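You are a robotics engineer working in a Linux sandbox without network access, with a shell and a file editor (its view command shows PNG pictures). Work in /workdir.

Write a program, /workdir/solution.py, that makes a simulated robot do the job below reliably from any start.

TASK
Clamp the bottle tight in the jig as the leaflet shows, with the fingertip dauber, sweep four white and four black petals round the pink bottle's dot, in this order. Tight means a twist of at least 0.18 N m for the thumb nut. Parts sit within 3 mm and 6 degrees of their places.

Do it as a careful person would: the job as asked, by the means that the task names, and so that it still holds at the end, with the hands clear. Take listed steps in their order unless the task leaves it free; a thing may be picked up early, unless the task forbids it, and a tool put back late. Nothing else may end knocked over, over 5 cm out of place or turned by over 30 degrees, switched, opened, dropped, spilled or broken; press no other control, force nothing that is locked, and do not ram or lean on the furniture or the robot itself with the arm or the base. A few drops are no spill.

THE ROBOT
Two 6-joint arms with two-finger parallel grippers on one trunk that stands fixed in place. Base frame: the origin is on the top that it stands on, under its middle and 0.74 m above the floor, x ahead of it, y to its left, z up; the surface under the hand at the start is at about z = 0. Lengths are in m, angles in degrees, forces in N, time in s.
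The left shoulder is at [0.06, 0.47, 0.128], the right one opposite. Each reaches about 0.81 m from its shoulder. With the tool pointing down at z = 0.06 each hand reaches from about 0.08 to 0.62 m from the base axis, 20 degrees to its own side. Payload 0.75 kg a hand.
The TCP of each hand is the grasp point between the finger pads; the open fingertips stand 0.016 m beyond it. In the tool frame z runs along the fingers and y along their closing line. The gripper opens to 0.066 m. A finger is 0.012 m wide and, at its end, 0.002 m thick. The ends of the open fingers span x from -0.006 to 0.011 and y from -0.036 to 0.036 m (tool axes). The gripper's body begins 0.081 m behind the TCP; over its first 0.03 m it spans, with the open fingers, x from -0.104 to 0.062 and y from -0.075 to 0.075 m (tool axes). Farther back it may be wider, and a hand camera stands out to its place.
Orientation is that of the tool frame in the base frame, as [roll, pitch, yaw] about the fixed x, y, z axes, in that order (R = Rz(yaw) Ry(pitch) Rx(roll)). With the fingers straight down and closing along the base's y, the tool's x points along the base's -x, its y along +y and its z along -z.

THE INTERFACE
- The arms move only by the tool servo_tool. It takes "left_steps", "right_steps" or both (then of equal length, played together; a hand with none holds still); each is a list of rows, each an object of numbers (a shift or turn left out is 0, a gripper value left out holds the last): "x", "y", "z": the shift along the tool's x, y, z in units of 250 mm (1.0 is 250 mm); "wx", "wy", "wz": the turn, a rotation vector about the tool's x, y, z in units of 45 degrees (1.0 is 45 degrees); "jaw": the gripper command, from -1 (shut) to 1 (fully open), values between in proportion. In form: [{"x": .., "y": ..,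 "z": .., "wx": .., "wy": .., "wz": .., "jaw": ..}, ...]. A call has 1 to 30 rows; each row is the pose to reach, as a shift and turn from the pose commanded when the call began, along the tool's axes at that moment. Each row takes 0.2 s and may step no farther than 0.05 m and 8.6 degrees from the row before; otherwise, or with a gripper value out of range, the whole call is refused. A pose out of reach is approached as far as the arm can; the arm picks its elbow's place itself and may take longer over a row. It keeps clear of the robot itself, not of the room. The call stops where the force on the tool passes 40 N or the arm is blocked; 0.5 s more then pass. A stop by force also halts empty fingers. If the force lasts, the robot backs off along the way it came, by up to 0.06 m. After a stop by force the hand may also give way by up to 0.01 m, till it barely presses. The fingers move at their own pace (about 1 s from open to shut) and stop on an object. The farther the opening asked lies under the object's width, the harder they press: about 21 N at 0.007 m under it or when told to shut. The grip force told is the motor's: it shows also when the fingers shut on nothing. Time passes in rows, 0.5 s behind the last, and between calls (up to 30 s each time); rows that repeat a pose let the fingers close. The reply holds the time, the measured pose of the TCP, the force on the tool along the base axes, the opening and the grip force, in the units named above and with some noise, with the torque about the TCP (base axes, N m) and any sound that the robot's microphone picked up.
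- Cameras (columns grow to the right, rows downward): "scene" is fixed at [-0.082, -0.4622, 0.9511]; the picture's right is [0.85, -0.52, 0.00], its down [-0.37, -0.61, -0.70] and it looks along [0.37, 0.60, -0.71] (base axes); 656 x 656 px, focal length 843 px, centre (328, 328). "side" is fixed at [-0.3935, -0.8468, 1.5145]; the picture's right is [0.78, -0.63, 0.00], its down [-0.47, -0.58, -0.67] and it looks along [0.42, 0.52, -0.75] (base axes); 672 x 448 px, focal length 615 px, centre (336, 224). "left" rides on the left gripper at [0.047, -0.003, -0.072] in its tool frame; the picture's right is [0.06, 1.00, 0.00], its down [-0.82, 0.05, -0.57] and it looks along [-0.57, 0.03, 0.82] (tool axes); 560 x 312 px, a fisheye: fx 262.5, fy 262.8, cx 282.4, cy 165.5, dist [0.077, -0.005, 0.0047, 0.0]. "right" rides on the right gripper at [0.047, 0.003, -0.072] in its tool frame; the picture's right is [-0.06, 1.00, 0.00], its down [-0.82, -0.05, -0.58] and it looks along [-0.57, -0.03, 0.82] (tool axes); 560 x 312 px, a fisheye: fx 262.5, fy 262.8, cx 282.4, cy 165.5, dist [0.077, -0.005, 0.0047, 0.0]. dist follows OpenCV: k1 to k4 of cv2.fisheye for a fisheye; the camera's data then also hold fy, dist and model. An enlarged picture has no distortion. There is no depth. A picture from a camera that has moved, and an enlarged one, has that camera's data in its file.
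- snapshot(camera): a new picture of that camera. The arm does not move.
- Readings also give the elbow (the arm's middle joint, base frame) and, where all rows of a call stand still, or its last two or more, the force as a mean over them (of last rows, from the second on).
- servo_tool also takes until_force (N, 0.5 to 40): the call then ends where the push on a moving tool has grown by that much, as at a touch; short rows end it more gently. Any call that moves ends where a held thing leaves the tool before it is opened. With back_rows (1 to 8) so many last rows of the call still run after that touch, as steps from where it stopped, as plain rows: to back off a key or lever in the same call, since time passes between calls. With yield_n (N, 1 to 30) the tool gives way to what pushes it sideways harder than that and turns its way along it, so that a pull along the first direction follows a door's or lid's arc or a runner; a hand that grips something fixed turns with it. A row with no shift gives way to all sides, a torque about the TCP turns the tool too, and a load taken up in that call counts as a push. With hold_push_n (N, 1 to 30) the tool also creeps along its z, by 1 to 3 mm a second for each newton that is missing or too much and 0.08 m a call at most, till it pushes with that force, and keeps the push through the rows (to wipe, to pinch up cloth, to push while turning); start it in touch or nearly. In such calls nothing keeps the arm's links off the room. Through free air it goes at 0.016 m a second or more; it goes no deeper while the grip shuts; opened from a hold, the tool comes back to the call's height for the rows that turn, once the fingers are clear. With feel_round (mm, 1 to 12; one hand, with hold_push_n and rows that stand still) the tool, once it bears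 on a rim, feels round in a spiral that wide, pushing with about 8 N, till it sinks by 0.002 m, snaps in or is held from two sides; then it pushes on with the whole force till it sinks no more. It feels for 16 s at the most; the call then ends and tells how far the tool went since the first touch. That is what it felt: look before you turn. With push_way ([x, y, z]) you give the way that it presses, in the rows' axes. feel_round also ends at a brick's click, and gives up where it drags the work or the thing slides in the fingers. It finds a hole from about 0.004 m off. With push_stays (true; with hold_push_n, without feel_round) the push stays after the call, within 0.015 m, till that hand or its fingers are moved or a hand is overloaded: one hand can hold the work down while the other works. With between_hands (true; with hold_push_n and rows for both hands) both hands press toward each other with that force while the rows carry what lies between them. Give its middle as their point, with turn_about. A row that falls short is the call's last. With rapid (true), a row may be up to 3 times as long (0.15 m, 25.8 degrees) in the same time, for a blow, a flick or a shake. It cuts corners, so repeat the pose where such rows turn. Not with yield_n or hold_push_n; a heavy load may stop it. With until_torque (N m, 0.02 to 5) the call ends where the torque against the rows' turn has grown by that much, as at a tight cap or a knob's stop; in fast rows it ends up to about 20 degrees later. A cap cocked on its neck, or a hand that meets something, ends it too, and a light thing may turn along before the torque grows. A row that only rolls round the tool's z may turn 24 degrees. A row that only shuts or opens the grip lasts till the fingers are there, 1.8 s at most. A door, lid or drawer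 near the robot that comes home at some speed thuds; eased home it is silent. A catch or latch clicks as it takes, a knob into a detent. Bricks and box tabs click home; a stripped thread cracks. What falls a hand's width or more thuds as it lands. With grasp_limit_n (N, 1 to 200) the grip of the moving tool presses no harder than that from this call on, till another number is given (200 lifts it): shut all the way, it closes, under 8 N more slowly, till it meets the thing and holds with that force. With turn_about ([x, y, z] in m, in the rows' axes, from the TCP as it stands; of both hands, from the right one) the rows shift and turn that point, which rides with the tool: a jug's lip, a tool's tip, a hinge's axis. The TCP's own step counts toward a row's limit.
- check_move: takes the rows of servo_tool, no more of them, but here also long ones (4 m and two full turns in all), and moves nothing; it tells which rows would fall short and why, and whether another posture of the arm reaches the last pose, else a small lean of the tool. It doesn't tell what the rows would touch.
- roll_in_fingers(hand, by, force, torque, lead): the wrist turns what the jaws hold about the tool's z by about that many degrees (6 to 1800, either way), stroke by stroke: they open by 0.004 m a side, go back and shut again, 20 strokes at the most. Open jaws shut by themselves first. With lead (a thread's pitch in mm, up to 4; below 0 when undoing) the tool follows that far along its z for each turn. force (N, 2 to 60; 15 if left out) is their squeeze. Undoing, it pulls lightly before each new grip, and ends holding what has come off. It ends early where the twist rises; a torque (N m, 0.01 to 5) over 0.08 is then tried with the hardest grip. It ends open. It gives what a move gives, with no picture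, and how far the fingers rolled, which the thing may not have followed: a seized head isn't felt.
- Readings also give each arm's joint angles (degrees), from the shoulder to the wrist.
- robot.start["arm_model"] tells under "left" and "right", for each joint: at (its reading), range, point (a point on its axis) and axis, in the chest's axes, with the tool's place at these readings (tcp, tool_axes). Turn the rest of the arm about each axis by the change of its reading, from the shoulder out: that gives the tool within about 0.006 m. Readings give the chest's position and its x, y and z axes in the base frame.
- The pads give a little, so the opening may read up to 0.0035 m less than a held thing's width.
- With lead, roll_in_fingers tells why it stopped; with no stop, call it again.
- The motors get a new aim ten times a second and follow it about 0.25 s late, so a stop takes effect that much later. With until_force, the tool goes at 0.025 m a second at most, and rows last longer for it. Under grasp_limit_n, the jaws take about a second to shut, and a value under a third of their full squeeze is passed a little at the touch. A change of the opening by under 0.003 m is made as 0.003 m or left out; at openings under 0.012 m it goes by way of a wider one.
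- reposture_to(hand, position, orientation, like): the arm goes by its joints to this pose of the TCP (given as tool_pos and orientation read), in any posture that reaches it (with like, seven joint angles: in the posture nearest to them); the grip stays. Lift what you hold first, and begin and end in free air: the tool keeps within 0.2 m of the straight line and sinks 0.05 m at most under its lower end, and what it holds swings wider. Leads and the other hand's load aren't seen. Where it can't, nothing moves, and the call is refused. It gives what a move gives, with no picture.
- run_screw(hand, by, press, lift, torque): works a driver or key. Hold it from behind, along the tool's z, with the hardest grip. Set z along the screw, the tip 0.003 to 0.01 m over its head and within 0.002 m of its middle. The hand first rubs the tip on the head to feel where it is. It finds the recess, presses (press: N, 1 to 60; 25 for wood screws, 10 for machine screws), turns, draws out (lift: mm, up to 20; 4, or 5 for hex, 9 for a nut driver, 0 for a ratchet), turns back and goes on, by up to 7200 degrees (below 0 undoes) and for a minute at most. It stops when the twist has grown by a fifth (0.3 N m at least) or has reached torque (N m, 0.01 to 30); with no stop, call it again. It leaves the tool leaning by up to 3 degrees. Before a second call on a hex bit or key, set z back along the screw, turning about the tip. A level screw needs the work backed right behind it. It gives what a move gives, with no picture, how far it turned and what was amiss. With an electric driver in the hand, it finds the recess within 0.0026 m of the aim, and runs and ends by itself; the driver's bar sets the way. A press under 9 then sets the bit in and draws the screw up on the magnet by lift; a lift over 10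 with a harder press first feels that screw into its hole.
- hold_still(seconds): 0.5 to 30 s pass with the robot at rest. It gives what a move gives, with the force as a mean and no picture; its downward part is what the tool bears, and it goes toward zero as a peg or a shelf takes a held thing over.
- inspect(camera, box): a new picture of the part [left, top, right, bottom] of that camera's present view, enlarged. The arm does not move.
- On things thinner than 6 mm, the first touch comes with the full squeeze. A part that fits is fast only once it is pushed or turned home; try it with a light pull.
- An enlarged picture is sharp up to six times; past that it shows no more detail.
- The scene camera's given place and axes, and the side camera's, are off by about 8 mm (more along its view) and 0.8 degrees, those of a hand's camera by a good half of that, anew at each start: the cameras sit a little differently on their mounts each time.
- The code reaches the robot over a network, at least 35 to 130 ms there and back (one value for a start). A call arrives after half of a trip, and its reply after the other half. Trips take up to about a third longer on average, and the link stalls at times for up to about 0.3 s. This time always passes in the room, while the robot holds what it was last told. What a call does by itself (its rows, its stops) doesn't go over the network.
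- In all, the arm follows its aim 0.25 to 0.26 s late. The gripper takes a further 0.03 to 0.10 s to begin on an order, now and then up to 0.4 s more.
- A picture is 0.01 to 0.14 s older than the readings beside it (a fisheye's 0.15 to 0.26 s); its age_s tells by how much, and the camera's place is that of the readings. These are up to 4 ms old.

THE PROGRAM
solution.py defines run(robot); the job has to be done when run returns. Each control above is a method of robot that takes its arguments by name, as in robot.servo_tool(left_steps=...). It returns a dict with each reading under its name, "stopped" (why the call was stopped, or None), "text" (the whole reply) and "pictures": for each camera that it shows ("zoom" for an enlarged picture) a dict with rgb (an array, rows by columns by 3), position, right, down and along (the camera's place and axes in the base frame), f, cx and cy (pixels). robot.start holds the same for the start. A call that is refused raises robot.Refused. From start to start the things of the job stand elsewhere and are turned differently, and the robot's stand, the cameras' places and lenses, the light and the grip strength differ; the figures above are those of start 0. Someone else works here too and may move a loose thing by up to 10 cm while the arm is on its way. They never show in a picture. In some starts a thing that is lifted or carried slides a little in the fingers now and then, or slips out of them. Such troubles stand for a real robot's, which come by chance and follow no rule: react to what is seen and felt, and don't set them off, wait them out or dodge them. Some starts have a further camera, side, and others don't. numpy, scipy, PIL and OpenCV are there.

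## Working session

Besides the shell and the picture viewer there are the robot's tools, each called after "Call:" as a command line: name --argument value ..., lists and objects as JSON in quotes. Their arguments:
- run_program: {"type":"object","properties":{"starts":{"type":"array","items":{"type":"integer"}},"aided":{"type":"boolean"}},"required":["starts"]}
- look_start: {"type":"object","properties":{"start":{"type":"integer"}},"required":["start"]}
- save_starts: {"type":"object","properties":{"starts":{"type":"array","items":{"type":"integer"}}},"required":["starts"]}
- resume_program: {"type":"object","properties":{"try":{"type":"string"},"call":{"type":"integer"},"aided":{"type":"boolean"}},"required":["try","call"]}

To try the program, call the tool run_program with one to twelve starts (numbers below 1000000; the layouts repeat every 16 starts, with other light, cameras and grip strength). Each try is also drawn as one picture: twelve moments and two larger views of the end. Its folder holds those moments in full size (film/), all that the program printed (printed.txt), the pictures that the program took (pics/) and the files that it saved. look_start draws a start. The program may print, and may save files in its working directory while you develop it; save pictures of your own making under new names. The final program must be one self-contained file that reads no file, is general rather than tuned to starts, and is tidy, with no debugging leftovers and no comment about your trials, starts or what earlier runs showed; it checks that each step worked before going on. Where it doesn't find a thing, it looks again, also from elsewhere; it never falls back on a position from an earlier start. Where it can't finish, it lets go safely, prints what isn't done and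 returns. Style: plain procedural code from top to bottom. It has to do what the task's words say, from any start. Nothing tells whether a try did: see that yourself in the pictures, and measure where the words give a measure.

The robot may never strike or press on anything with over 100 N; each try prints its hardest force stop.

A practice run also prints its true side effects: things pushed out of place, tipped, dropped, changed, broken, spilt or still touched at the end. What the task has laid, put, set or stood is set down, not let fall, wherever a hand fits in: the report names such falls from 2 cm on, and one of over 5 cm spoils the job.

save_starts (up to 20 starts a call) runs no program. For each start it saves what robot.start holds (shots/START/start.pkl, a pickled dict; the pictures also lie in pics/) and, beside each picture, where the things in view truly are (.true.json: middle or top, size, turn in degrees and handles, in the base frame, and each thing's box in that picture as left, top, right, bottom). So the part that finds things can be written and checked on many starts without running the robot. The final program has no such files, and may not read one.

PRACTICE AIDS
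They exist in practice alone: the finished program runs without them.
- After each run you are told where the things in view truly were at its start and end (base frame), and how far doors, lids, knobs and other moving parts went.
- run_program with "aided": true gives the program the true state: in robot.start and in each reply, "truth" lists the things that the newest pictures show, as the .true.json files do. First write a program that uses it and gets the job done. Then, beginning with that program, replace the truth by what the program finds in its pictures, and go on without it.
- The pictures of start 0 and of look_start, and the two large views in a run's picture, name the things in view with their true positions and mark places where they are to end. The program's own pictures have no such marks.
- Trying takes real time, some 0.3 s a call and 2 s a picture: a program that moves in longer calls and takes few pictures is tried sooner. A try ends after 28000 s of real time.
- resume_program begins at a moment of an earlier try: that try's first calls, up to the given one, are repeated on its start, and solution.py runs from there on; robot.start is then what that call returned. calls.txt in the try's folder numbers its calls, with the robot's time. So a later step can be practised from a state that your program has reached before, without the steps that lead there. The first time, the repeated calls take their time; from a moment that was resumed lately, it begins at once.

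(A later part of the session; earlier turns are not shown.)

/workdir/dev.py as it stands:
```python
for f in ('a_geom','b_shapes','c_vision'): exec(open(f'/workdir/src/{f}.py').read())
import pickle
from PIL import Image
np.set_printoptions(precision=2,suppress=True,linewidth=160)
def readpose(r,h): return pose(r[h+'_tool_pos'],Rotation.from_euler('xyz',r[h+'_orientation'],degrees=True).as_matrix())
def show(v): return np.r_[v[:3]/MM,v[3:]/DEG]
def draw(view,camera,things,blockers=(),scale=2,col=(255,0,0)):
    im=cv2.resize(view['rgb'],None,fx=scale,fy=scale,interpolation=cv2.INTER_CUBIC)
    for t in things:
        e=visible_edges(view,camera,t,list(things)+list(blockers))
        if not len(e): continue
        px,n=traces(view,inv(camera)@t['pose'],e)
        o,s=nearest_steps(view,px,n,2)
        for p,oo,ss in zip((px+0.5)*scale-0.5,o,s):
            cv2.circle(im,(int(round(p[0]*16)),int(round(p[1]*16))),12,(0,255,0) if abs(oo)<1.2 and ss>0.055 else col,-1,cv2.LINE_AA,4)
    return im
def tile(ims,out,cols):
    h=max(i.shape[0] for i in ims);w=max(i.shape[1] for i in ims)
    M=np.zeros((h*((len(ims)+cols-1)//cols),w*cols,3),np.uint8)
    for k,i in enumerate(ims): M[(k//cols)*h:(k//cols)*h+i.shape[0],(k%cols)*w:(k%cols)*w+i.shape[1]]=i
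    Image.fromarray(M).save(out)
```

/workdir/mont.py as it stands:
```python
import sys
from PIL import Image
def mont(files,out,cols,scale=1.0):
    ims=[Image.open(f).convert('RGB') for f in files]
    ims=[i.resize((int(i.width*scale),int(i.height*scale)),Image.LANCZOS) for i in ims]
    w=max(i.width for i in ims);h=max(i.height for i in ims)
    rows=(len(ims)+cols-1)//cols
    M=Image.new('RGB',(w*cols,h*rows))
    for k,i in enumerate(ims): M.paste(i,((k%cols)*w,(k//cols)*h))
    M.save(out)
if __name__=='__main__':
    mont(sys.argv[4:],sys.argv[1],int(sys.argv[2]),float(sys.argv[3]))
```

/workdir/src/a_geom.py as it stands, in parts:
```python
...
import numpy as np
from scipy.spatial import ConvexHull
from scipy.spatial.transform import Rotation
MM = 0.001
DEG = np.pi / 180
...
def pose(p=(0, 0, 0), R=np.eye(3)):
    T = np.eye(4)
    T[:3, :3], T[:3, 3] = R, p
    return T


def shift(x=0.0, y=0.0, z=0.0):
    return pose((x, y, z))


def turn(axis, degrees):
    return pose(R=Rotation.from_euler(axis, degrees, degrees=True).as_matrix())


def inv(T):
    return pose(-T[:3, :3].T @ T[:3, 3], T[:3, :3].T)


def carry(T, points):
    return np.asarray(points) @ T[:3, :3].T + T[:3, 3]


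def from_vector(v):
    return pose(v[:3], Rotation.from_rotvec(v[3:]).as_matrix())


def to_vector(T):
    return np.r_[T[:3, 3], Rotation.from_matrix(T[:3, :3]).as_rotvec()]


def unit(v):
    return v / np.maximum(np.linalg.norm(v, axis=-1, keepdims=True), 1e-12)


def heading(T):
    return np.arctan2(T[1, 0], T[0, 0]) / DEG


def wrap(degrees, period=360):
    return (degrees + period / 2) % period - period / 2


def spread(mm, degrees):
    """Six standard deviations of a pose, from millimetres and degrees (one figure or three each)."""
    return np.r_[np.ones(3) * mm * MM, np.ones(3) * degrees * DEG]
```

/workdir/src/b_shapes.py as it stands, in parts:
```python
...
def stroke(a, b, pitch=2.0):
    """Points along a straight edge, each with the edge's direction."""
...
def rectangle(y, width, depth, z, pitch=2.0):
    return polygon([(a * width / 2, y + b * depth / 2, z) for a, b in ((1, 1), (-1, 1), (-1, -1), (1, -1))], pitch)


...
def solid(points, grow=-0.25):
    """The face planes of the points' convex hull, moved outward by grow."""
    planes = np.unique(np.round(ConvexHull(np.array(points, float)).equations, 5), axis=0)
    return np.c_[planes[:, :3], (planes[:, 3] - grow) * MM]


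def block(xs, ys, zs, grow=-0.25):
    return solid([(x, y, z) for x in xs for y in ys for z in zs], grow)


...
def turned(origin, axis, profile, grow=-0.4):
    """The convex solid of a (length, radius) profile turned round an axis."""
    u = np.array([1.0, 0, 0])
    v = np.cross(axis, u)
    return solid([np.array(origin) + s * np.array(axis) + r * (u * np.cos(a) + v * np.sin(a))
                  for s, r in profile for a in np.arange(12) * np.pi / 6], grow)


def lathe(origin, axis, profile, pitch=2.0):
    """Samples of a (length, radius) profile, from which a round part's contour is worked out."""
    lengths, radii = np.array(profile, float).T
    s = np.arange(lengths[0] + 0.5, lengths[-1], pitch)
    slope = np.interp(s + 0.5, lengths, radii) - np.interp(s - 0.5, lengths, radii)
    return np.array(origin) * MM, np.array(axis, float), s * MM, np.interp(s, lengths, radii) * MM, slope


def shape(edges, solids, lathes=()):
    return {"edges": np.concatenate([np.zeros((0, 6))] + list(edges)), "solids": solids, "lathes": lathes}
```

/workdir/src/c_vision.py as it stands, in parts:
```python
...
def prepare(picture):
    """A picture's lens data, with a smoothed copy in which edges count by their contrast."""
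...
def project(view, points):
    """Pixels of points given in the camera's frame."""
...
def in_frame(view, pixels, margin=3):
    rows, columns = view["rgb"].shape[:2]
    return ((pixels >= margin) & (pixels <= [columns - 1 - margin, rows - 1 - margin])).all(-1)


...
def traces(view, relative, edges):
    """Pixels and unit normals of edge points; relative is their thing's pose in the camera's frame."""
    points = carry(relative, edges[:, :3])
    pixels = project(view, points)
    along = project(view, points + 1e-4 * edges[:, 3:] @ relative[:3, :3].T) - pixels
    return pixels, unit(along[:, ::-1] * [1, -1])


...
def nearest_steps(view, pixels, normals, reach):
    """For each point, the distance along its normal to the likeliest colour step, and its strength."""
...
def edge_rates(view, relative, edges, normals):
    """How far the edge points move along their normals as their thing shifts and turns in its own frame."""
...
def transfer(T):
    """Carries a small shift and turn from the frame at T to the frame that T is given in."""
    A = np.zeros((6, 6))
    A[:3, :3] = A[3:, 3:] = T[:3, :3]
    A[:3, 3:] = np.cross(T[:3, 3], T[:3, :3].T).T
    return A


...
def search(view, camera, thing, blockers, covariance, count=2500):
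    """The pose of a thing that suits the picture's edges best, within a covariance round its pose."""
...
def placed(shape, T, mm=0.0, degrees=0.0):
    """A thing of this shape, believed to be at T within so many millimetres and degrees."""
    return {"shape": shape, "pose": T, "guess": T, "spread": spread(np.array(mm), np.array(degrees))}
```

```bash
cd /workdir; cat > /tmp/t3.py <<'E'
exec(open('/workdir/dev.py').read())
from scipy.optimize import least_squares
# finger edges (tool frame, mm) for +y finger; y measured outward from the pad tip
P0=dict(xn=5.,xf=-5.,zt=16.,y0=0.,th=2.,xo=17.,yo=17.,xi=-20.,yi=2.)
def fedges(p,o):
    E=[]
    for s in (1,-1):
        Y=lambda y:s*(o/2+p['y0']+y)
        E.append(stroke((p['xn'],Y(0),p['zt']),(p['xf'],Y(0),p['zt']),1.01))
        a=np.array((p['xf'],Y(0),p['zt']));b=np.array((p['xi'],Y(p['yi']),-24));E.append(np.c_[(a+np.linspace(0.05,0.9,25)[:,None]*(b-a))*MM,np.tile(unit(b-a),(25,1))])
        a=np.array((p['xn'],Y(p['th']),p['zt']));b=np.array((p['xo'],Y(p['yo']),-24));E.append(np.c_[(a+np.linspace(0.03,0.8,25)[:,None]*(b-a))*MM,np.tile(unit(b-a),(25,1))])
        a=np.array((p['xn'],Y(0),p['zt']));b=np.array((p['xf'],Y(0),p['zt']));E[-3]=np.c_[(a+np.linspace(0.15,0.85,10)[:,None]*(b-a))*MM,np.tile(unit(b-a),(10,1))]
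    return np.concatenate(E)
def mount(h):
    s=1 if h=='right' else -1
    return pose([0.0473,s*0.003,-0.0722],Rotation.from_matrix(np.c_[[-s*0.06,0.998,0],[-0.817,-s*0.049,-0.574],[-0.574,-s*0.034,0.818]]).as_matrix())
groups=[]
for run in (0,3,5):
    D=pickle.load(open(f'/workdir/runs/004_start{run}/log.pkl','rb'))
    for h in('left','right'):
        groups.append((h,[(prepare(l['pic']),l['r'][h+'_opening']*1000) for l in D['log'] if l['tag'] in('finger','fingerz') and l['cam']==h and l['r'][h+'_opening']>0.01]))
for s in range(1,16):
    if s in(3,5):continue
    st=pickle.load(open(f'/workdir/shots/{s}/start.pkl','rb'))
    for h in('left','right'): groups.append((h,[(prepare(st['pictures'][h]),66.1)]))
# rough init from the two tip corners
def tips(v):
    g=cv2.GaussianBlur(v['rgb'].max(-1),(0,0),1).astype(float)
    m=(g<max(60,0)).astype(np.uint8); return m
import copy
keys=list(P0);p=dict(P0)
M=[np.zeros(6) for g in groups]
for gi,(h,vs) in enumerate(groups):
    v,o=vs[0]; th=placed(shape([fedges(p,o)],[]),np.eye(4))
    T=search(v,mount(h),th,[],np.diag(spread(4,0.5)**2),4000); M[gi]=to_vector(T)
for reach in (10,6,4,3,2,2):
    obs=[]
    for gi,(h,vs) in enumerate(groups):
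        for v,o in vs:
            e=fedges(p,o);px,n=traces(v,inv(mount(h))@from_vector(M[gi]),e);off,s=nearest_steps(v,px,n,reach*v['f']/262)
            obs.append((gi,h,v,o,px+off[:,None]*n,n,(s>0.15)&in_frame(v,px)))
    free=[k for k in keys if k not in('zt','xf')]
    def res(x):
        q=dict(p);q.update(zip(free,x[:len(free)]));q['xf']=-q['xn']
        m=x[len(free):].reshape(-1,6)*spread(1,1);R=[]
        for gi,h,v,o,t,n,ok in obs:
            R.append((((project(v,carry(inv(mount(h))@from_vector(m[gi]),fedges(q,o)[:,:3]))-t)*n).sum(1)*ok)*2)
        cm=np.array([to_vector(inv(mount(g[0]))@inv(from_vector(mm))@mount(g[0])) for g,mm in zip(groups,m)])/spread(4,0.35)
        return np.r_[np.concatenate(R),cm.ravel()*0.7]
    x0=np.r_[[p[k] for k in free],(np.array(M)/spread(1,1)).ravel()]
    s=least_squares(res,x0,loss='soft_l1',max_nfev=4,diff_step=None)
    p.update(zip(free,s.x[:len(free)]));p['xf']=-p['xn'];M=list(s.x[len(free):].reshape(-1,6)*spread(1,1))
    print({k:round(float(x),2) for k,x in p.items()},np.median(np.abs(s.fun))/2,flush=True)
A=np.array([show(to_vector(inv(from_vector(m)))) for m in M]);print(A[:6]);print(A.mean(0),A.std(0))
ims=[]
for gi,k in((0,1),(0,5),(3,1),(8,0)):
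    h,vs=groups[gi];v,o=vs[k];ims.append(draw(v,mount(h),[placed(shape([fedges(p,o)],[]),from_vector(M[gi]))],scale=1.3))
tile(ims,'/tmp/a.png',2)
pickle.dump(M,open('/tmp/mounts.pkl','wb'))
E
time python3 /tmp/t3.py
```

```text
{'xn': 5.55, 'xf': -5.55, 'zt': 16.0, 'y0': 0.06, 'th': 2.48, 'xo': 15.54, 'yo': 16.63, 'xi': -19.05, 'yi': 4.64} 1.1071508408577249
{'xn': 5.55, 'xf': -5.55, 'zt': 16.0, 'y0': 0.06, 'th': 2.48, 'xo': 15.54, 'yo': 16.63, 'xi': -19.05, 'yi': 4.64} 1.0615910632237262
{'xn': 5.55, 'xf': -5.55, 'zt': 16.0, 'y0': 0.06, 'th': 2.48, 'xo': 15.54, 'yo': 16.63, 'xi': -19.05, 'yi': 4.64} 1.0012826951903089
{'xn': 5.55, 'xf': -5.55, 'zt': 16.0, 'y0': 0.06, 'th': 2.48, 'xo': 15.54, 'yo': 16.63, 'xi': -19.05, 'yi': 4.64} 0.9018210888477879
{'xn': 5.55, 'xf': -5.55, 'zt': 16.0, 'y0': 0.06, 'th': 2.48, 'xo': 15.54, 'yo': 16.63, 'xi': -19.05, 'yi': 4.64} 0.5930549956516962
{'xn': 5.55, 'xf': -5.55, 'zt': 16.0, 'y0': 0.06, 'th': 2.48, 'xo': 15.54, 'yo': 16.63, 'xi': -19.05, 'yi': 4.64} 0.5930549956516962
[[ 0.21 -2.46 -3.45  0.57 -1.06  0.75]
 [-3.23 -3.12  1.44 -0.17 -0.92  0.3 ]
 [-1.47  1.71  7.1   0.11 -1.11  0.06]
 [-5.66 -0.14  2.55 -0.19 -0.29  0.77]
 [-2.77  0.58  7.87 -0.71 -0.61  0.16]
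 [-6.29 -3.22  2.52 -0.1  -1.3   0.3 ]]
[-3.6   0.28  2.74  0.12 -0.67  0.03] [3.71 3.09 5.36 0.41 0.51 0.45]
real	1m11.918s
user	1m11.898s
sys	0m1.939s
```

View /tmp/a.png

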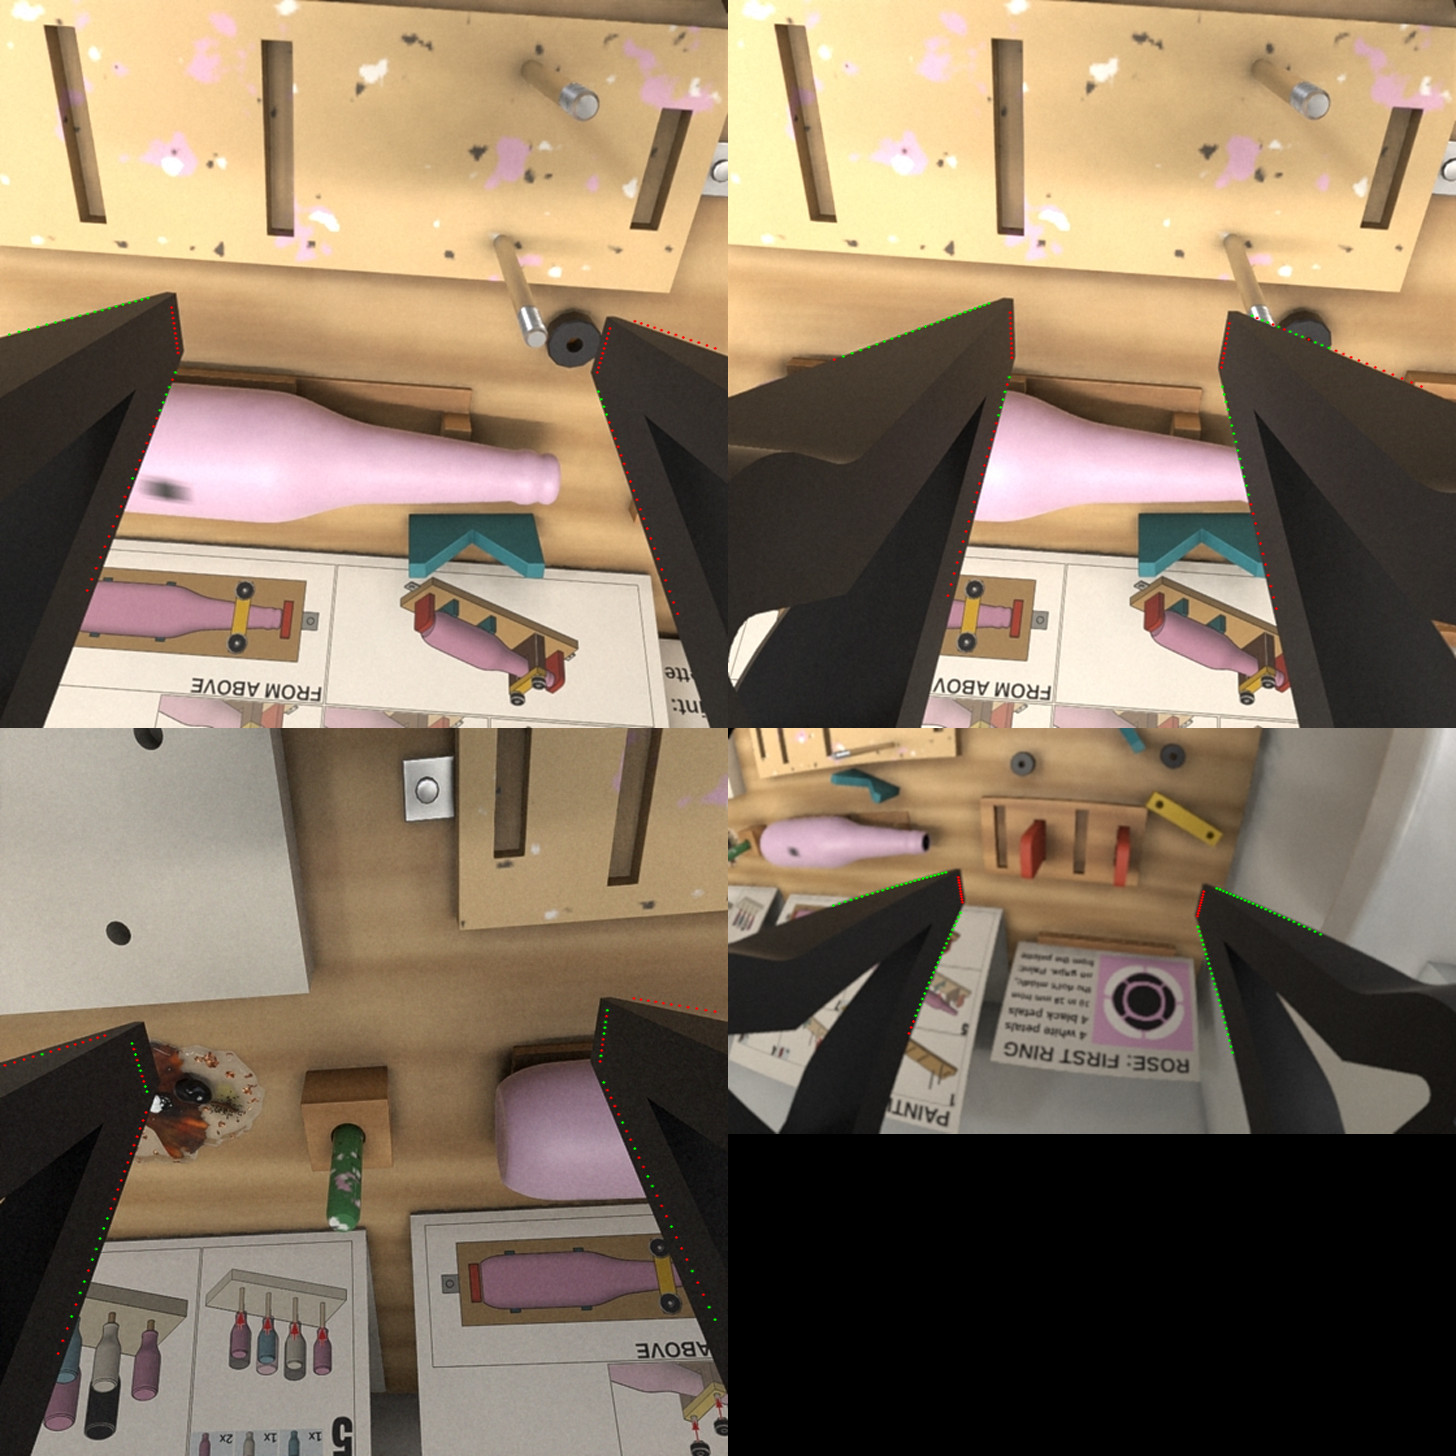

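```bash
cd /workdir; python3 - <<'E'
s=open('/tmp/t3.py').read()
a=s.index("for reach in (10");b=s.index("A=np.array")
s=s[:a]+'''
p['xn']+=3;p['xf']+=3;p['xo']+=3;p['xi']+=3
M=[to_vector(from_vector(m)@shift(-0.003)) for m in M]
free=[k for k in keys]
for reach in (10,8,6,4,4,3,3,2,2,2,2):
    N=len(free)+6*len(groups);H=np.zeros((N,N));g=np.zeros(N);allr=[]
    for gi,(h,vs) in enumerate(groups):
        own=np.arange(len(free)+6*gi,len(free)+6*gi+6);ix=np.r_[np.arange(len(free)),own]
        for v,o in vs:
            e=fedges(p,o);rel=inv(mount(h))@from_vector(M[gi]);px,n=traces(v,rel,e);off,st=nearest_steps(v,px,n,reach*v['f']/262)
            Jp=np.stack([((traces(v,rel,fedges({**p,k:p[k]+0.01},o))[0]-px)*n).sum(1)/0.01 for k in free],1)
            J=np.c_[Jp,edge_rates(v,rel,e,n)];w=((st>0.15)&in_frame(v,px))/(1+(off/(0.4*reach))**2)**2/0.7**2
            H[np.ix_(ix,ix)]+=J.T@(J*w[:,None]);g[ix]+=J.T@(w*off);allr.append(off[w>0])
        A=transfer(inv(mount(h)));W=A.T@np.diag(1/spread(np.array([3,3,5]),0.35)**2)@A
        H[np.ix_(own,own)]+=W;g[own]-=W@M[gi]
    H[:len(free),:len(free)]+=np.eye(len(free))*0.01
    d=np.linalg.solve(H,g)
    for i,k in enumerate(free):p[k]+=d[i]
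    M=[to_vector(from_vector(m)@from_vector(x)) for m,x in zip(M,d[len(free):].reshape(-1,6))]
    print({k:round(float(x),2) for k,x in p.items()},np.median(np.abs(np.concatenate(allr))),flush=True)
'''+s[b:]
open('/tmp/t3.py','w').write(s)
E
time python3 /tmp/t3.py
```

```text
{'xn': 8.39, 'xf': -0.34, 'zt': 15.77, 'y0': 0.09, 'th': 2.02, 'xo': 17.81, 'yo': 17.45, 'xi': -14.7, 'yi': 2.36} 2.2159042136587264
{'xn': 8.83, 'xf': -0.77, 'zt': 15.6, 'y0': -0.09, 'th': 1.9, 'xo': 17.2, 'yo': 18.55, 'xi': -15.38, 'yi': 3.63} 0.6513718991106696
{'xn': 8.89, 'xf': -0.92, 'zt': 15.61, 'y0': -0.11, 'th': 1.81, 'xo': 16.88, 'yo': 19.15, 'xi': -15.44, 'yi': 3.95} 0.2941011342013833
{'xn': 8.9, 'xf': -0.96, 'zt': 15.61, 'y0': -0.11, 'th': 1.81, 'xo': 16.78, 'yo': 19.28, 'xi': -15.35, 'yi': 3.98} 0.19294279405975212
{'xn': 8.9, 'xf': -0.97, 'zt': 15.59, 'y0': -0.11, 'th': 1.83, 'xo': 16.75, 'yo': 19.26, 'xi': -15.33, 'yi': 3.99} 0.154946020313802
{'xn': 8.89, 'xf': -0.97, 'zt': 15.57, 'y0': -0.11, 'th': 1.87, 'xo': 16.74, 'yo': 19.22, 'xi': -15.31, 'yi': 3.98} 0.14658509274475406
{'xn': 8.89, 'xf': -0.97, 'zt': 15.56, 'y0': -0.11, 'th': 1.87, 'xo': 16.74, 'yo': 19.23, 'xi': -15.3, 'yi': 3.98} 0.14141843401265275
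{'xn': 8.87, 'xf': -0.96, 'zt': 15.55, 'y0': -0.11, 'th': 1.93, 'xo': 16.74, 'yo': 19.17, 'xi': -15.28, 'yi': 3.98} 0.1373224087201681
{'xn': 8.87, 'xf': -0.96, 'zt': 15.54, 'y0': -0.12, 'th': 1.94, 'xo': 16.75, 'yo': 19.14, 'xi': -15.28, 'yi': 3.98} 0.13170851075467271
{'xn': 8.86, 'xf': -0.96, 'zt': 15.53, 'y0': -0.12, 'th': 1.95, 'xo': 16.75, 'yo': 19.12, 'xi': -15.28, 'yi': 3.98} 0.13017910275295508
{'xn': 8.86, 'xf': -0.96, 'zt': 15.51, 'y0': -0.12, 'th': 1.95, 'xo': 16.75, 'yo': 19.11, 'xi': -15.28, 'yi': 3.98} 0.12959111180469263
[[ 3.81 -2.74 -6.05  0.18 -0.11  0.16]
 [ 0.54 -2.67 -1.3   0.24 -0.04  0.24]
 [ 2.94  1.56  3.09 -0.34  0.29  0.22]
 [-1.25 -0.2  -2.6   0.23  0.12 -0.18]
 [ 1.19  0.42  5.32 -0.33  0.28  0.04]
 [-2.63 -2.97 -0.23  0.53 -0.27  0.51]]
[ 0.01  0.21 -0.01 -0.03 -0.01  0.02] [3.54 3.13 5.66 0.25 0.2  0.38]
real	0m35.932s
user	0m34.169s
sys	0m1.719s
```

```bash
cd /workdir; cat > src/d_arm.py <<'E'

# ---------------------------------------------------------------- the arms

JOINTS = [0, 1, 3, 4, 5, 6]            # the third of the seven readings belongs to no joint
DOWN = pose(R=np.diag([-1.0, 1.0, -1.0]))
FULL_OPENING = 66.0
# What is unknown about an arm: six joint offsets (degrees), the sag of shoulder, elbow and
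# wrist (degrees per N m), and the place of its foot beside the jig (mm).
ERROR_SPREAD = np.r_[2.0, 2.0, 2.0, 3.0, 3.0, 3.0, 0.2, 0.4, 1.0, 1.0, 10.0, 10.0, 1.0]


class Failed(Exception):
    """A step of the job could not be done."""


def new_arm(robot, side):
    first = robot.start
    arm = {"robot": robot, "side": side, "model": first["arm_model"][side], "errors": np.zeros(len(ERROR_SPREAD)),
           "error_doubt": np.diag(ERROR_SPREAD ** 2), "sightings": [], "fix": np.zeros(6), "load": None,
           "chest": pose(first["chest position"], np.array(first["chest axes"]).T)}
    note(arm, first)
    arm["mount"] = inv(arm["read"]) @ prepare(first["pictures"][side])["told"]
    arm["foot"] = carry(arm["chest"], arm["model"]["point"][0]) * [1, 1, 0]
    return arm


def note(arm, reply):
    side = arm["side"]
    arm["reply"] = reply
    arm["read"] = pose(reply[side + "_tool_pos"],
                       Rotation.from_euler("xyz", reply[side + "_orientation"], degrees=True).as_matrix())
    arm["angles"] = np.array(reply[side + "_joint angles"])[JOINTS]
    arm["opening"] = reply[side + "_opening"] / MM
    arm["force"] = np.array(reply.get(side + "_mean force", reply[side + "_force"]))
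    return reply


def forward(arm, angles):
    """Tool poses, joint axes and points on them, for rows of six joint angles."""
    model, angles = arm["model"], np.atleast_2d(angles)
    T = np.tile(arm["chest"], (len(angles), 1, 1))
    axes, points = [], []
    for column, k in enumerate(JOINTS):
        axis, point = unit(np.array(model["axis"][k])), np.array(model["point"][k])
        axes.append(T[:, :3, :3] @ axis)
        points.append(T[:, :3, :3] @ point + T[:, :3, 3])
        step = np.tile(np.eye(4), (len(angles), 1, 1))
        step[:, :3, :3] = Rotation.from_rotvec(np.outer(angles[:, column] - model["at"][k], axis) * DEG).as_matrix()
        step[:, :3, 3] = point - step[:, :3, :3] @ point
        T = T @ step
    tool = pose(model["tcp"], Rotation.from_matrix(np.array(model["tool_axes"]).T).as_matrix())
    return T @ tool, np.stack(axes, 1), np.stack(points, 1)


def warp(arm, angles, errors):
    """Transforms from the tool's pose as read to its true pose, for rows of joint angles."""
    tools, axes, points = forward(arm, angles)
    hand = tools[:, :3, :3] @ [-0.015, 0, -0.11] + tools[:, :3, 3]
    masses = ((0.8, (points[:, 1] + points[:, 2]) / 2, 1), (0.9, (points[:, 2] + points[:, 4]) / 2, 2), (0.75, hand, 4))
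    bent = np.atleast_2d(angles) + errors[:6]
    for joint, sag in zip((1, 2, 3, 4), errors[6:10]):
        for mass, middle, last in masses:
            if joint <= last:
                bent[:, joint] += sag * (np.cross(middle - points[:, joint], [0, 0, -9.8 * mass]) * axes[:, joint]).sum(1)
    return pose(errors[10:] * MM) @ forward(arm, bent)[0] @ np.linalg.inv(tools)


def hand_pose(arm):
    """Where the tool truly is: the reading, corrected by the calibration and by the last look."""
    T = warp(arm, arm["angles"], arm["errors"])[0] @ arm["read"]
    return pose(T[:3, 3] + arm["fix"][:3], Rotation.from_rotvec(arm["fix"][3:]).as_matrix() @ T[:3, :3])


def correct(arm, true):
    """Takes over a true pose of the tool that was seen in a picture."""
    T = warp(arm, arm["angles"], arm["errors"])[0] @ arm["read"]
    arm["fix"] = np.r_[true[:3, 3] - T[:3, 3], to_vector(true @ inv(T))[3:]]


def pose_doubt(arm):
    """Covariance of the tool's true pose, in its own frame."""
    base = warp(arm, arm["angles"], arm["errors"])[0] @ arm["read"]
    rates = np.stack([to_vector(inv(base) @ warp(arm, arm["angles"], arm["errors"] + 0.01 * step)[0] @ arm["read"])
                      for step in np.eye(len(ERROR_SPREAD))], 1) / 0.01
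    return rates @ arm["error_doubt"] @ rates.T + np.diag(spread(1.0, 0.3) ** 2)


def calibrate(arm):
    """Fits the arm's errors to all the tool poses that were seen against the jig."""
    angles, reads, trues, weights = (np.array(column) for column in zip(*arm["sightings"]))

    def misses(errors):
        gaps = np.linalg.inv(trues) @ warp(arm, angles, errors) @ reads
        gaps = np.c_[gaps[:, :3, 3], Rotation.from_matrix(gaps[:, :3, :3]).as_rotvec()]
        return np.r_[np.einsum("kij,kj->ki", weights, gaps).ravel(), errors / ERROR_SPREAD]

    result = least_squares(misses, arm["errors"], loss="soft_l1", f_scale=2.0)
    arm["errors"], arm["error_doubt"] = result.x, np.linalg.inv(result.jac.T @ result.jac)


def angles_for(arm, target):
    """Joint angles that put the tool at a true pose with the elbow up, or None if it is out of reach."""
    limits = np.array(arm["model"]["range"])[JOINTS]
    sign = arm["model"]["axis"][0][2]
    bearing = np.arctan2(*(target[:3, 3] - 0.19 * target[:3, 2] - arm["foot"])[1::-1]) / DEG
    angles = np.array([sign * bearing, 10.0, 100.0, 0.0, 70.0, 0.0])
    tools, axes, _ = forward(arm, angles)
    angles[5] = wrap(heading(inv(tools[0]) @ target) * np.sign(axes[0, 5] @ tools[0, :3, 2]))
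    for _ in range(25):
        tools, axes, points = forward(arm, angles)
        tool = warp(arm, angles, arm["errors"])[0] @ tools[0]
        gap = np.r_[target[:3, 3] - tool[:3, 3], to_vector(target @ inv(tool))[3:]]
        if np.abs(gap).max() < 2e-5:
            angles[5] = wrap(angles[5])
            inside = (angles > limits[:, 0] + 3) & (angles < limits[:, 1] - 3)
            return angles if inside.all() else None
        rates = np.r_[np.cross(axes[0], tool[:3, 3] - points[0]).T, axes[0].T] * DEG
        step = np.linalg.solve(rates.T @ rates + 1e-9 * np.eye(6), rates.T @ gap)
        angles = angles + step * min(1, 25 / np.abs(step).max())
    return None


def row(step, jaw=None):
    values = dict(zip(("x", "y", "z", "wx", "wy", "wz"), map(float, np.r_[step[:3] / 0.25, step[3:] / DEG / 45])))
    return values if jaw is None else {**values, "jaw": jaw}


def play(arm, rows, **options):
    return note(arm, arm["robot"].servo_tool(**{arm["side"] + "_steps": rows}, **options))


def follow(arm, path, rest=1, **options):
    """Plays tool poses, given relative to the present one, in as few calls as they need."""
    path, origin = list(path) + [path[-1]] * rest, np.eye(4)
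    for first in range(0, len(path), 30):
        reply = play(arm, [row(to_vector(inv(origin) @ T)) for T in path[first:first + 30]], **options)
        origin = path[first:first + 30][-1]
        if reply["stopped"]:
            break
    return reply


def eased(step, pace=20.0, spin=6.0):
    """Shares of a step, row by row, that start and end gently: pace mm and spin degrees a row at most."""
    count = int(np.ceil(1.3 * max(np.linalg.norm(step[:3]) / MM / pace, np.linalg.norm(step[3:]) / DEG / spin, 0.1)))
    s = np.arange(1, count + 1) / count
    return s - 0.3 * np.sin(2 * np.pi * s) / (2 * np.pi)


def glide(arm, target, pace=20.0, rest=1, **options):
    """A straight move to a true pose near by."""
    step = to_vector(inv(hand_pose(arm)) @ target)
    return follow(arm, [from_vector(step * s) for s in eased(step, pace)], rest, **options)


def swing(arm, target, pace=28.0):
    """A long move to a true pose: round the arm's foot, and with the wrist turning the way it can."""
    goal = angles_for(arm, target)
    if goal is None:
        raise Failed("a pose is out of the %s arm's reach" % arm["side"])
    ends = forward(arm, [arm["angles"], goal])[0]
    flat = ends[:, 0, 3] - arm["foot"][0] + 1j * (ends[:, 1, 3] - arm["foot"][1])
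    radius, bearing = np.abs(flat), np.angle(flat)
    length = np.linalg.norm([np.diff(radius), radius.max() * np.diff(bearing), np.diff(ends[:, 2, 3])])
    fine = forward(arm, np.linspace(arm["angles"], goal, 21))[0]
    twist = max(np.linalg.norm(to_vector(inv(a) @ b)[3:]) for a, b in zip(fine, fine[1:])) * 20
    shares = eased(np.r_[length, 0, 0, twist, 0, 0], pace, 8.0)
    path = forward(arm, arm["angles"] + np.outer(shares, goal - arm["angles"]))[0]
    flat = np.interp(shares, (0, 1), radius) * np.exp(1j * np.interp(shares, (0, 1), bearing))
    path[:, :3, 3] = arm["foot"] + np.c_[flat.real, flat.imag, np.interp(shares, (0, 1), ends[:, 2, 3])]
    arm["fix"] = np.zeros(6)
    return follow(arm, inv(ends[0]) @ path)


def settle(arm, target, mm=(1.0, 1.0, 2.0), degrees=0.7, tries=12, point=np.eye(4)):
    """Nudges a point that rides with the tool to a true pose; the joints stick, so it takes many small steps."""
    for count in range(tries + 1):
        now = hand_pose(arm) @ point
        gap = np.r_[target[:3, 3] - now[:3, 3], to_vector(target @ inv(now))[3:]]
        if (np.abs(to_vector(inv(target) @ now)) <= spread(np.array(mm), np.array(degrees))).all():
            return True
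        if count < tries:
            gap *= np.r_[0.55, 0.55, 0.8, 0.5, 0.5, 0.5] if count else 0.8
            aim = pose(now[:3, 3] + gap[:3], Rotation.from_rotvec(gap[3:]).as_matrix() @ now[:3, :3])
            glide(arm, aim @ inv(point), rest=0)
    return False


def set_opening(arm, millimetres, rows=1, **options):
    jaw = float(np.clip(2 * millimetres / FULL_OPENING - 1, -1, 1))
    return play(arm, [{"jaw": jaw}] * rows, **options)


# ---------------------------------------------------------------- looking with a hand's camera

def finger_shape(opening, grow=0.0):
    """The two fingers in the tool's frame, with the edges that the hand's camera sees of them."""
    edges, solids = [], []
    for side in (1, -1):
        def at(x, y, z):
            return x, side * (opening / 2 + y), z
        edges += [stroke(at(8.9, -0.1, 15.5), at(-1, -0.1, 15.5), 0.6),
                  stroke(at(-1, -0.1, 15.5), at(-14, 3.5, -20), 1.5),
                  stroke(at(8.9, 1.8, 15.5), at(15.2, 15.6, -16), 1.5)]
        solids += [solid([at(*p) for p in ((8.9, 0, 15.5), (-1, 0, 15.5), (8.9, 2, 15.5), (-1, 2, 15.5), (20, 5, -40),
                                           (-21, 5, -40), (20, 26, -40), (-21, 26, -40))], grow),
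                   solid([at(*p) for p in ((20, 5, -38), (-21, 5, -38), (20, 32, -38), (-21, 32, -38), (26, 7, -52),
                                           (26, 34, -52), (-28, 6, -52), (-28, 34, -52), (20, 8, -80), (-28, 8, -80),
                                           (20, 34, -80), (-28, 34, -80))], grow)]
    return shape(edges, solids)


def snapshot(arm):
    return prepare(arm["robot"].snapshot(camera=arm["side"])["pictures"][arm["side"]])


def enlarged(arm, wide, points, margin=12):
    """An enlarged picture of the part of the hand camera's view that holds these points."""
    pixels = project(wide, carry(inv(hand_pose(arm) @ arm["mount"]), points))
    rows, columns = wide["rgb"].shape[:2]
    low, high = (np.clip(end, 0, [columns, rows]) for end in (pixels.min(0), pixels.max(0)))
    half = np.clip((high - low).max() / 2 + margin, 50, 150)
    middle = np.clip((low + high) / 2, half, [columns - half, rows - half])
    box = [int(value) for value in np.r_[middle - half, middle + half]]
    return prepare(arm["robot"].inspect(camera=arm["side"], box=box)["pictures"]["zoom"])


def own_blockers(arm, tool):
    """What hides the view from the hand itself: the fingers, and what they hold."""
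    blockers = [placed(finger_shape(arm["opening"], 1.5), tool)]
    if arm["load"]:
        blockers.append(placed(arm["load"]["shape"], tool @ arm["grip"]))
    return blockers


def find_mount(arm):
    """Finds the camera's place on the hand from how it sees the open and half-open fingers."""
    told = None
    for opening in (FULL_OPENING, 36.0, FULL_OPENING):
        set_opening(arm, opening, 4)
        wide = snapshot(arm)
        fingers = placed(shape([finger_shape(arm["opening"])["edges"]], []), np.eye(4))
        if told is None:
            told, doubt = inv(arm["read"]) @ wide["told"], np.diag(spread(np.array([4, 4, 6]), 0.35) ** 2)
            A = transfer(told)
            arm["mount"] = inv(search(wide, told, fingers, [], A @ doubt @ A.T, 5000)) @ told
            arm["mount"] = pose(fit([wide], arm["mount"], [fingers], doubt=doubt)[:3, 3], told[:3, :3])
        near = enlarged(arm, wide, carry(hand_pose(arm), fingers["shape"]["edges"][:, :3]), 0)
        arm["mount"] = fit([wide, near], arm["mount"], [fingers], doubt=doubt, reaches=(4, 3, 2, 2))
        doubt = wide["doubt"] + np.diag(spread(0.2, 0.05) ** 2)
    if fingers["match"] < 0.6:
        raise Failed("the %s camera does not make out its fingers" % arm["side"])


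def camera_doubt(arm):
    A = transfer(inv(arm["mount"]))
    return A @ pose_doubt(arm) @ A.T


def sight_jig(arm, jig, blockers=(), wide_search=False):
    """Finds the tool's true pose from the jig's edges, and adds it to the arm's calibration."""
    view = snapshot(arm)
    tool = hand_pose(arm)
    camera, doubt = tool @ arm["mount"], camera_doubt(arm)
    if wide_search:
        A = transfer(inv(jig["pose"]) @ camera)
        seen = search(view, camera, jig, own_blockers(arm, tool) + list(blockers), A @ doubt @ A.T, 4000)
        camera = jig["pose"] @ inv(seen) @ camera
    blockers = own_blockers(arm, camera @ inv(arm["mount"])) + list(blockers)
    camera = fit([view], camera, [jig], blockers, 4 * doubt, (5, 3, 2, 2))
    if jig["match"] < 0.8 or jig["count"] < 200:
        return False
    A = transfer(arm["mount"])
    weight = np.linalg.cholesky(np.linalg.inv(A @ view["doubt"] @ A.T + np.diag(spread(0.5, 0.25) ** 2))).T
    arm["sightings"].append((arm["angles"], arm["read"], camera @ inv(arm["mount"]), weight))
    calibrate(arm)
    return True


def aimed(arm, point, distance, yaw, lean=0.0, ahead=-16.0):
    """A tool pose that shows a point at this distance, so many degrees off the camera's axis."""
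    R = (turn("z", yaw) @ turn("y", lean) @ DOWN)[:3, :3]
    sight = arm["mount"][:3, :3] @ [0, np.sin(ahead * DEG), np.cos(ahead * DEG)]
    return pose(np.asarray(point) - R @ (arm["mount"][:3, 3] + distance * sight), R)

E
sed -i 's/^from scipy.spatial import ConvexHull/from scipy.optimize import least_squares\nfrom scipy.spatial import ConvexHull/' src/a_geom.py
cat > /tmp/x3.py <<'E'
import pickle
np.set_printoptions(precision=2,suppress=True,linewidth=160)
def show(v): return np.r_[v[:3]/MM,v[3:]/DEG]
def jigshape(p):
    W,L,H=p['W'],p['L'],p['H']
    E=[rectangle(0,W,L,H,4),rectangle(0,W,L,0,6)]
    for y,w in ((p['y1'],p['ws']),(p['y2'],p['ws']),(p['y3'],p['we']),(p['y4'],p['we'])): E.append(rectangle(y,w,p['d'],H))
    return shape(E,[block((-W/2,W/2),(-L/2,L/2),(0,H))]+[turned((s*p['sx'],p['sy'],0),(0,0,1),[(H,4),(p['sz']-1,4)]) for s in(1,-1)],[lathe((s*p['sx'],p['sy'],0),(0,0,1),[(H,p['r']),(p['sz']-2,p['r'])],3) for s in(1,-1)])
P0=dict(W=110,L=350,H=14,y1=-14,y2=-104,y3=-153.5,y4=154.5,ws=82,we=52,d=13,sx=36,sy=90,sz=118,r=4,rt=3.3)
def run(robot):
    LOG=[]
    jig=placed(jigshape(P0),shift(0.28,0.106,0))
    truth=robot.start['truth']
    def shoot(arm,name,t,pts):
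        w=snapshot(arm);z=enlarged(arm,w,pts)
        keep=lambda v:{k:x for k,x in v.items() if k!='image'}
        LOG.append(dict(name=name,t=t,cam=hand_pose(arm)@arm['mount'],tool=hand_pose(arm),wide=keep(w),zoom=keep(z),opening=arm['opening']))
    def bbox(c,s): return np.array([[c[0]+a*s[0]/2,c[1]+b*s[1]/2,c[2]+d*s[2]/2] for a in(1,-1) for b in(1,-1) for d in(1,-1)])
    for side,ys in (('left',(0.16,0.1,0.2,0.08,0.15,0.2)),('right',(0.04,0.02,0.05,0.0,0.04,0.02))):
        arm=new_arm(robot,side)
        swing(arm,aimed(arm,[0.28,ys[0],0.014],0.32,0))
        find_mount(arm)
        sg=1 if side=='left' else -1
        for y,(d,yaw,lean) in zip(ys,((0.32,0,0),(0.25,40,10),(0.34,-40,-10),(0.27,-80,15),(0.36,80,20),(0.26,0,-15))):
            swing(arm,aimed(arm,[0.28,y,0.014],d,yaw*sg,lean))
            before=hand_pose(arm); ok=sight_jig(arm,jig,wide_search=True)
            print(side,ok,round(jig['match'],2),jig['count'],show(to_vector(inv(before)@hand_pose(arm))),arm['errors'])
        if side=='left':
            for y,yaw,lean in((0.2,0,15),(0.2,-70,20),(0.2,60,10),(0.25,-30,0),(0.0,0,0),(0.0,-60,10),(0.1,-90,10),(0.1,0,-15)):
                swing(arm,aimed(arm,[0.28,y,0.04],0.22,yaw,lean,-5)); shoot(arm,'jig',None,bbox([0.28,y,0.05],[0.1,0.1,0.1]))
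            for t in truth:
                if t['name'] in('bottle saddle','end stop','neck rest','clamp bar','thumb nut') and t['centre'][1]<0.5 and t['centre'][0]<0.45:
                    c=np.array(t['centre']);b=np.arctan2(c[1]-0.47,c[0]-0.06)/DEG
                    for dy,lean in((0,0),(50,-5),(-50,10),(-100,0)):
                        T=aimed(arm,c,0.24,b+dy,lean,-3)
                        if angles_for(arm,T) is None or T[1,3]>0.52: continue
                        swing(arm,T); m=max(t['size']); shoot(arm,t['name'],t,bbox(c,[m*0.8,m*0.8,t['size'][2]]))
            for y,yaw,lean in((0.1,0,-10),(0.2,0,-10),(0.0,0,-10),(0.1,-50,-10),(0.2,30,0)):
                swing(arm,aimed(arm,[0.43,y,0.04],0.26,yaw,lean,-12)); shoot(arm,'bottle',None,bbox([0.43,y,0.04],[0.07,0.15,0.07]))
            for x,yaw in((0.2,60),(0.33,70),(0.45,60)):
                swing(arm,pose([x,0.44,0.22],(turn('z',yaw)@DOWN)[:3,:3])); shoot(arm,'wall',None,bbox([x,0.63,0.02],[0.2,0.1,0.04]))
            swing(arm,pose([0.25,0.45,0.3],DOWN[:3,:3]))
        else:
            for yaw,lean in((0,-10),(50,-10),(-30,0),(80,0)):
                swing(arm,aimed(arm,[0.432,-0.125,0.05],0.23,yaw,lean,-3)); shoot(arm,'dauber',None,bbox([0.432,-0.125,0.05],[0.04,0.04,0.1]))
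            c=[t for t in truth if 'palette' in t['name']][0]['centre']
            for yaw,lean in((0,10),(50,-10),(-30,0)):
                swing(arm,aimed(arm,c,0.2,yaw,lean,-3)); shoot(arm,'palette',None,bbox(c,[0.09,0.11,0.02]))
    pickle.dump(dict(log=LOG,truth=truth),open('log.pkl','wb'))
E
cat src/[a-d]_*.py /tmp/x3.py > solution.py; sed -i "s/'c_vision')/'c_vision','d_arm')/" dev.py
```

```text
(no output)
```

Call:
run_program --starts '[0,2]' --aided true

```text
start 0: the program crashed; ended at 170 s after 134 calls; force stops 1, the hardest at 40 N; side effects: none; picture: runs/007_start0/film.png
truly, at the start (base frame, m): bottle saddle middle [0.499, 0.213, 0.023], turned 6.0 degrees; end stop middle [0.43, 0.485, 0.043], turned -90.0 degrees; bottle saddle middle [0.304, 0.399, 0.023], turned 152.0 degrees; end stop middle [0.43, 0.385, 0.043], turned -90.0 degrees; neck rest middle [0.177, 0.31, 0.037], turned -140.0 degrees; clamp bar middle [0.203, 0.471, 0.007], turned 158.0 degrees; pink bottle middle [0.43, 0.1, 0.04], turned 0.0 degrees; thumb nut middle [0.361, 0.246, 0.009], turned -58.0 degrees; thumb nut middle [0.463, 0.581, 0.009], turned -14.0 degrees; fingertip dauber middle [0.432, -0.125, 0.05], turned -90.0 degrees; drying rack middle [0.28, -0.285, 0.014], turned -90.0 degrees; resin palette middle [0.445, -0.273, 0.008], turned 82.0 degrees; drying rack leaflet middle [0.624, -0.335, 0.133], turned -90.0 degrees
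truly, at the end (base frame, m): bottle saddle middle [0.499, 0.213, 0.023], turned 6.0 degrees; end stop middle [0.43, 0.485, 0.043], turned -90.0 degrees; bottle saddle middle [0.304, 0.399, 0.023], turned 152.0 degrees; end stop middle [0.43, 0.385, 0.043], turned -90.0 degrees; neck rest middle [0.177, 0.31, 0.037], turned -140.0 degrees; clamp bar middle [0.203, 0.471, 0.007], turned 158.0 degrees; pink bottle middle [0.43, 0.1, 0.04], turned 0.0 degrees; thumb nut middle [0.361, 0.246, 0.009], turned -58.0 degrees; thumb nut middle [0.463, 0.581, 0.009], turned -14.0 degrees; fingertip dauber middle [0.432, -0.125, 0.05], turned -90.0 degrees; drying rack middle [0.28, -0.285, 0.014], turned -90.0 degrees; resin palette middle [0.445, -0.273, 0.008], turned 82.0 degrees; drying rack leaflet middle [0.624, -0.335, 0.133], turned -90.0 degrees
left True 0.93 595 [ 3.44 -7.13  2.38  3.12  1.2   0.19] [-0.18 -0.01  0.34  2.53 -2.69 -0.36 -0.    0.05  0.03 -0.01 -0.16  3.21 -0.07]
left True 0.97 409 [-1.78 -0.17 -1.64  0.07  0.35  0.05] [-0.91  0.22  0.43  2.87 -2.53 -1.16 -0.07  0.04  0.05 -0.19 -1.71  1.5  -0.04]
left True 0.98 504 [ 0.89 -1.93  0.75 -0.24 -0.23 -0.08] [-1.5  -0.31  0.92  2.67 -2.64 -1.63 -0.05  0.05  0.03 -0.74 -5.21 -3.02 -0.15]
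left True 1.0 401 [ 0.33 -0.74  0.6   0.02 -0.1  -0.04] [-1.37  0.31  0.45  2.76 -2.53 -1.45 -0.08  0.03 -0.07 -0.75 -5.57 -0.62 -0.23]
left True 0.98 444 [ 0.32 -0.13  0.1  -0.17 -0.1   0.01] [-1.22  0.44  0.46  2.75 -2.34 -1.3  -0.09 -0.01 -0.09 -0.68 -4.72 -0.41 -0.29]
left True 0.95 683 [-1.08 -0.21 -0.21 -0.01 -0.17 -0.07] [-1.07  0.5  -0.06  2.76 -2.15 -1.08 -0.09  0.06 -0.73 -0.72 -3.79  0.19 -0.89]
Traceback (most recent call last):
  File "solution.py", line 673, in run
    swing(arm,aimed(arm,[0.28,ys[0],0.014],0.32,0))
    ~~~~~^^^^^^^^^^^^^^^^^^^^^^^^^^^^^^^^^^^^^^^^^^
  File "solution.py", line 527, in swing
    raise Failed("a pose is out of the %s arm's reach" % arm["side"])
<run_path>.Failed: a pose is out of the right arm's reach

start 2: the program crashed; ended at 168 s after 134 calls; force stops 0; side effects: none; picture: runs/007_start2/film.png
truly, at the start (base frame, m): bottle saddle middle [0.284, 0.468, 0.023], turned 129.0 degrees; end stop middle [0.43, 0.485, 0.043], turned -90.0 degrees; bottle saddle middle [0.357, 0.154, 0.023], turned 157.0 degrees; end stop middle [0.43, 0.385, 0.043], turned -90.0 degrees; neck rest middle [0.202, 0.376, 0.037], turned 78.0 degrees; clamp bar middle [0.388, 0.556, 0.007], turned -24.0 degrees; pink bottle middle [0.43, 0.1, 0.04], turned 0.0 degrees; thumb nut middle [0.339, 0.364, 0.009], turned 77.0 degrees; thumb nut middle [0.318, 0.53, 0.009], turned -18.0 degrees; fingertip dauber middle [0.432, -0.125, 0.05], turned -90.0 degrees; drying rack middle [0.28, -0.285, 0.014], turned -90.0 degrees; resin palette middle [0.442, -0.254, 0.008], turned 99.0 degrees; drying rack leaflet middle [0.624, -0.335, 0.133], turned -90.0 degrees
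truly, at the end (base frame, m): bottle saddle middle [0.284, 0.468, 0.023], turned 129.0 degrees; end stop middle [0.43, 0.485, 0.043], turned -90.0 degrees; bottle saddle middle [0.357, 0.154, 0.023], turned 157.0 degrees; end stop middle [0.43, 0.385, 0.043], turned -90.0 degrees; neck rest middle [0.202, 0.376, 0.037], turned 78.0 degrees; clamp bar middle [0.388, 0.556, 0.007], turned -24.0 degrees; pink bottle middle [0.43, 0.1, 0.04], turned 0.0 degrees; thumb nut middle [0.339, 0.364, 0.009], turned 77.0 degrees; thumb nut middle [0.318, 0.53, 0.009], turned -18.0 degrees; fingertip dauber middle [0.432, -0.125, 0.05], turned -90.0 degrees; drying rack middle [0.28, -0.285, 0.014], turned -90.0 degrees; resin palette middle [0.442, -0.254, 0.008], turned 99.0 degrees; drying rack leaflet middle [0.624, -0.335, 0.133], turned -90.0 degrees
left True 0.9 653 [ 0.18 -3.48  3.05  2.28  2.99 -1.18] [-1.15  0.21  0.23  3.69 -1.26  0.21  0.01  0.03  0.03 -0.01  3.09  2.62 -0.04]
left True 0.98 401 [-0.08 -0.3  -1.5  -0.08  0.3  -0.04] [-1.09  0.14  0.51  4.   -1.18  0.31 -0.05  0.06 -0.11 -0.13  6.06  1.66 -0.01]
left True 0.98 569 [ 1.08 -2.77 -1.   -0.18 -0.29 -0.07] [-1.98 -0.19  0.74  3.88 -1.12 -0.5   0.    0.01 -0.12 -0.74 -0.15 -2.2  -0.08]
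left True 1.0 401 [ 0.49 -0.93  0.25 -0.07 -0.25 -0.03] [-1.76  0.59  0.27  3.95 -1.1  -0.26 -0.06 -0.02 -0.17 -0.63 -0.33  0.81 -0.13]
left True 0.97 443 [ 0.49  0.45  0.29 -0.1  -0.09  0.02] [-1.69  0.36  0.56  3.9  -0.98 -0.2  -0.04 -0.06 -0.32 -0.6   0.33 -0.27 -0.31]
left True 0.94 686 [-0.42 -0.38 -0.08 -0.01 -0.05 -0.12] [-1.6   0.52  0.27  3.91 -0.82 -0.03 -0.05 -0.06 -0.5  -0.62  0.74  0.25 -0.92]
Traceback (most recent call last):
  File "solution.py", line 673, in run
    swing(arm,aimed(arm,[0.28,ys[0],0.014],0.32,0))
    ~~~~~^^^^^^^^^^^^^^^^^^^^^^^^^^^^^^^^^^^^^^^^^^
  File "solution.py", line 527, in swing
    raise Failed("a pose is out of the %s arm's reach" % arm["side"])
<run_path>.Failed: a pose is out of the right arm's reach
```

```bash
cd /workdir; grep -n -i -v "snapshot\|inspect" runs/007_start0/calls.txt | awk 'NF>4' | head; tail -22 runs/007_start0/calls.txt | tr '\n' ';'; ls runs/007_start0/pics | tail -3; F=$(ls runs/007_start0/pics/*left.png | tail -8); python3 mont.py /tmp/a.png 3 1 $F
```

```text
113 148.5 s servo_tool;114 148.6 s snapshot;115 148.7 s inspect;116 151.5 s servo_tool;117 151.6 s snapshot;118 151.7 s inspect;119 154.3 s servo_tool;120 154.4 s snapshot;121 154.5 s inspect;122 158.1 s servo_tool;123 158.2 s snapshot;124 158.2 s inspect;125 162.7 s servo_tool;126 162.7 s snapshot;127 162.8 s inspect;128 165.0 s servo_tool;129 165.1 s snapshot;130 165.2 s inspect;131 167.2 s servo_tool;132 167.2 s snapshot;133 167.3 s inspect;134 170.3 s servo_tool;155_left.png
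156_zoom.json
156_zoom.png
```

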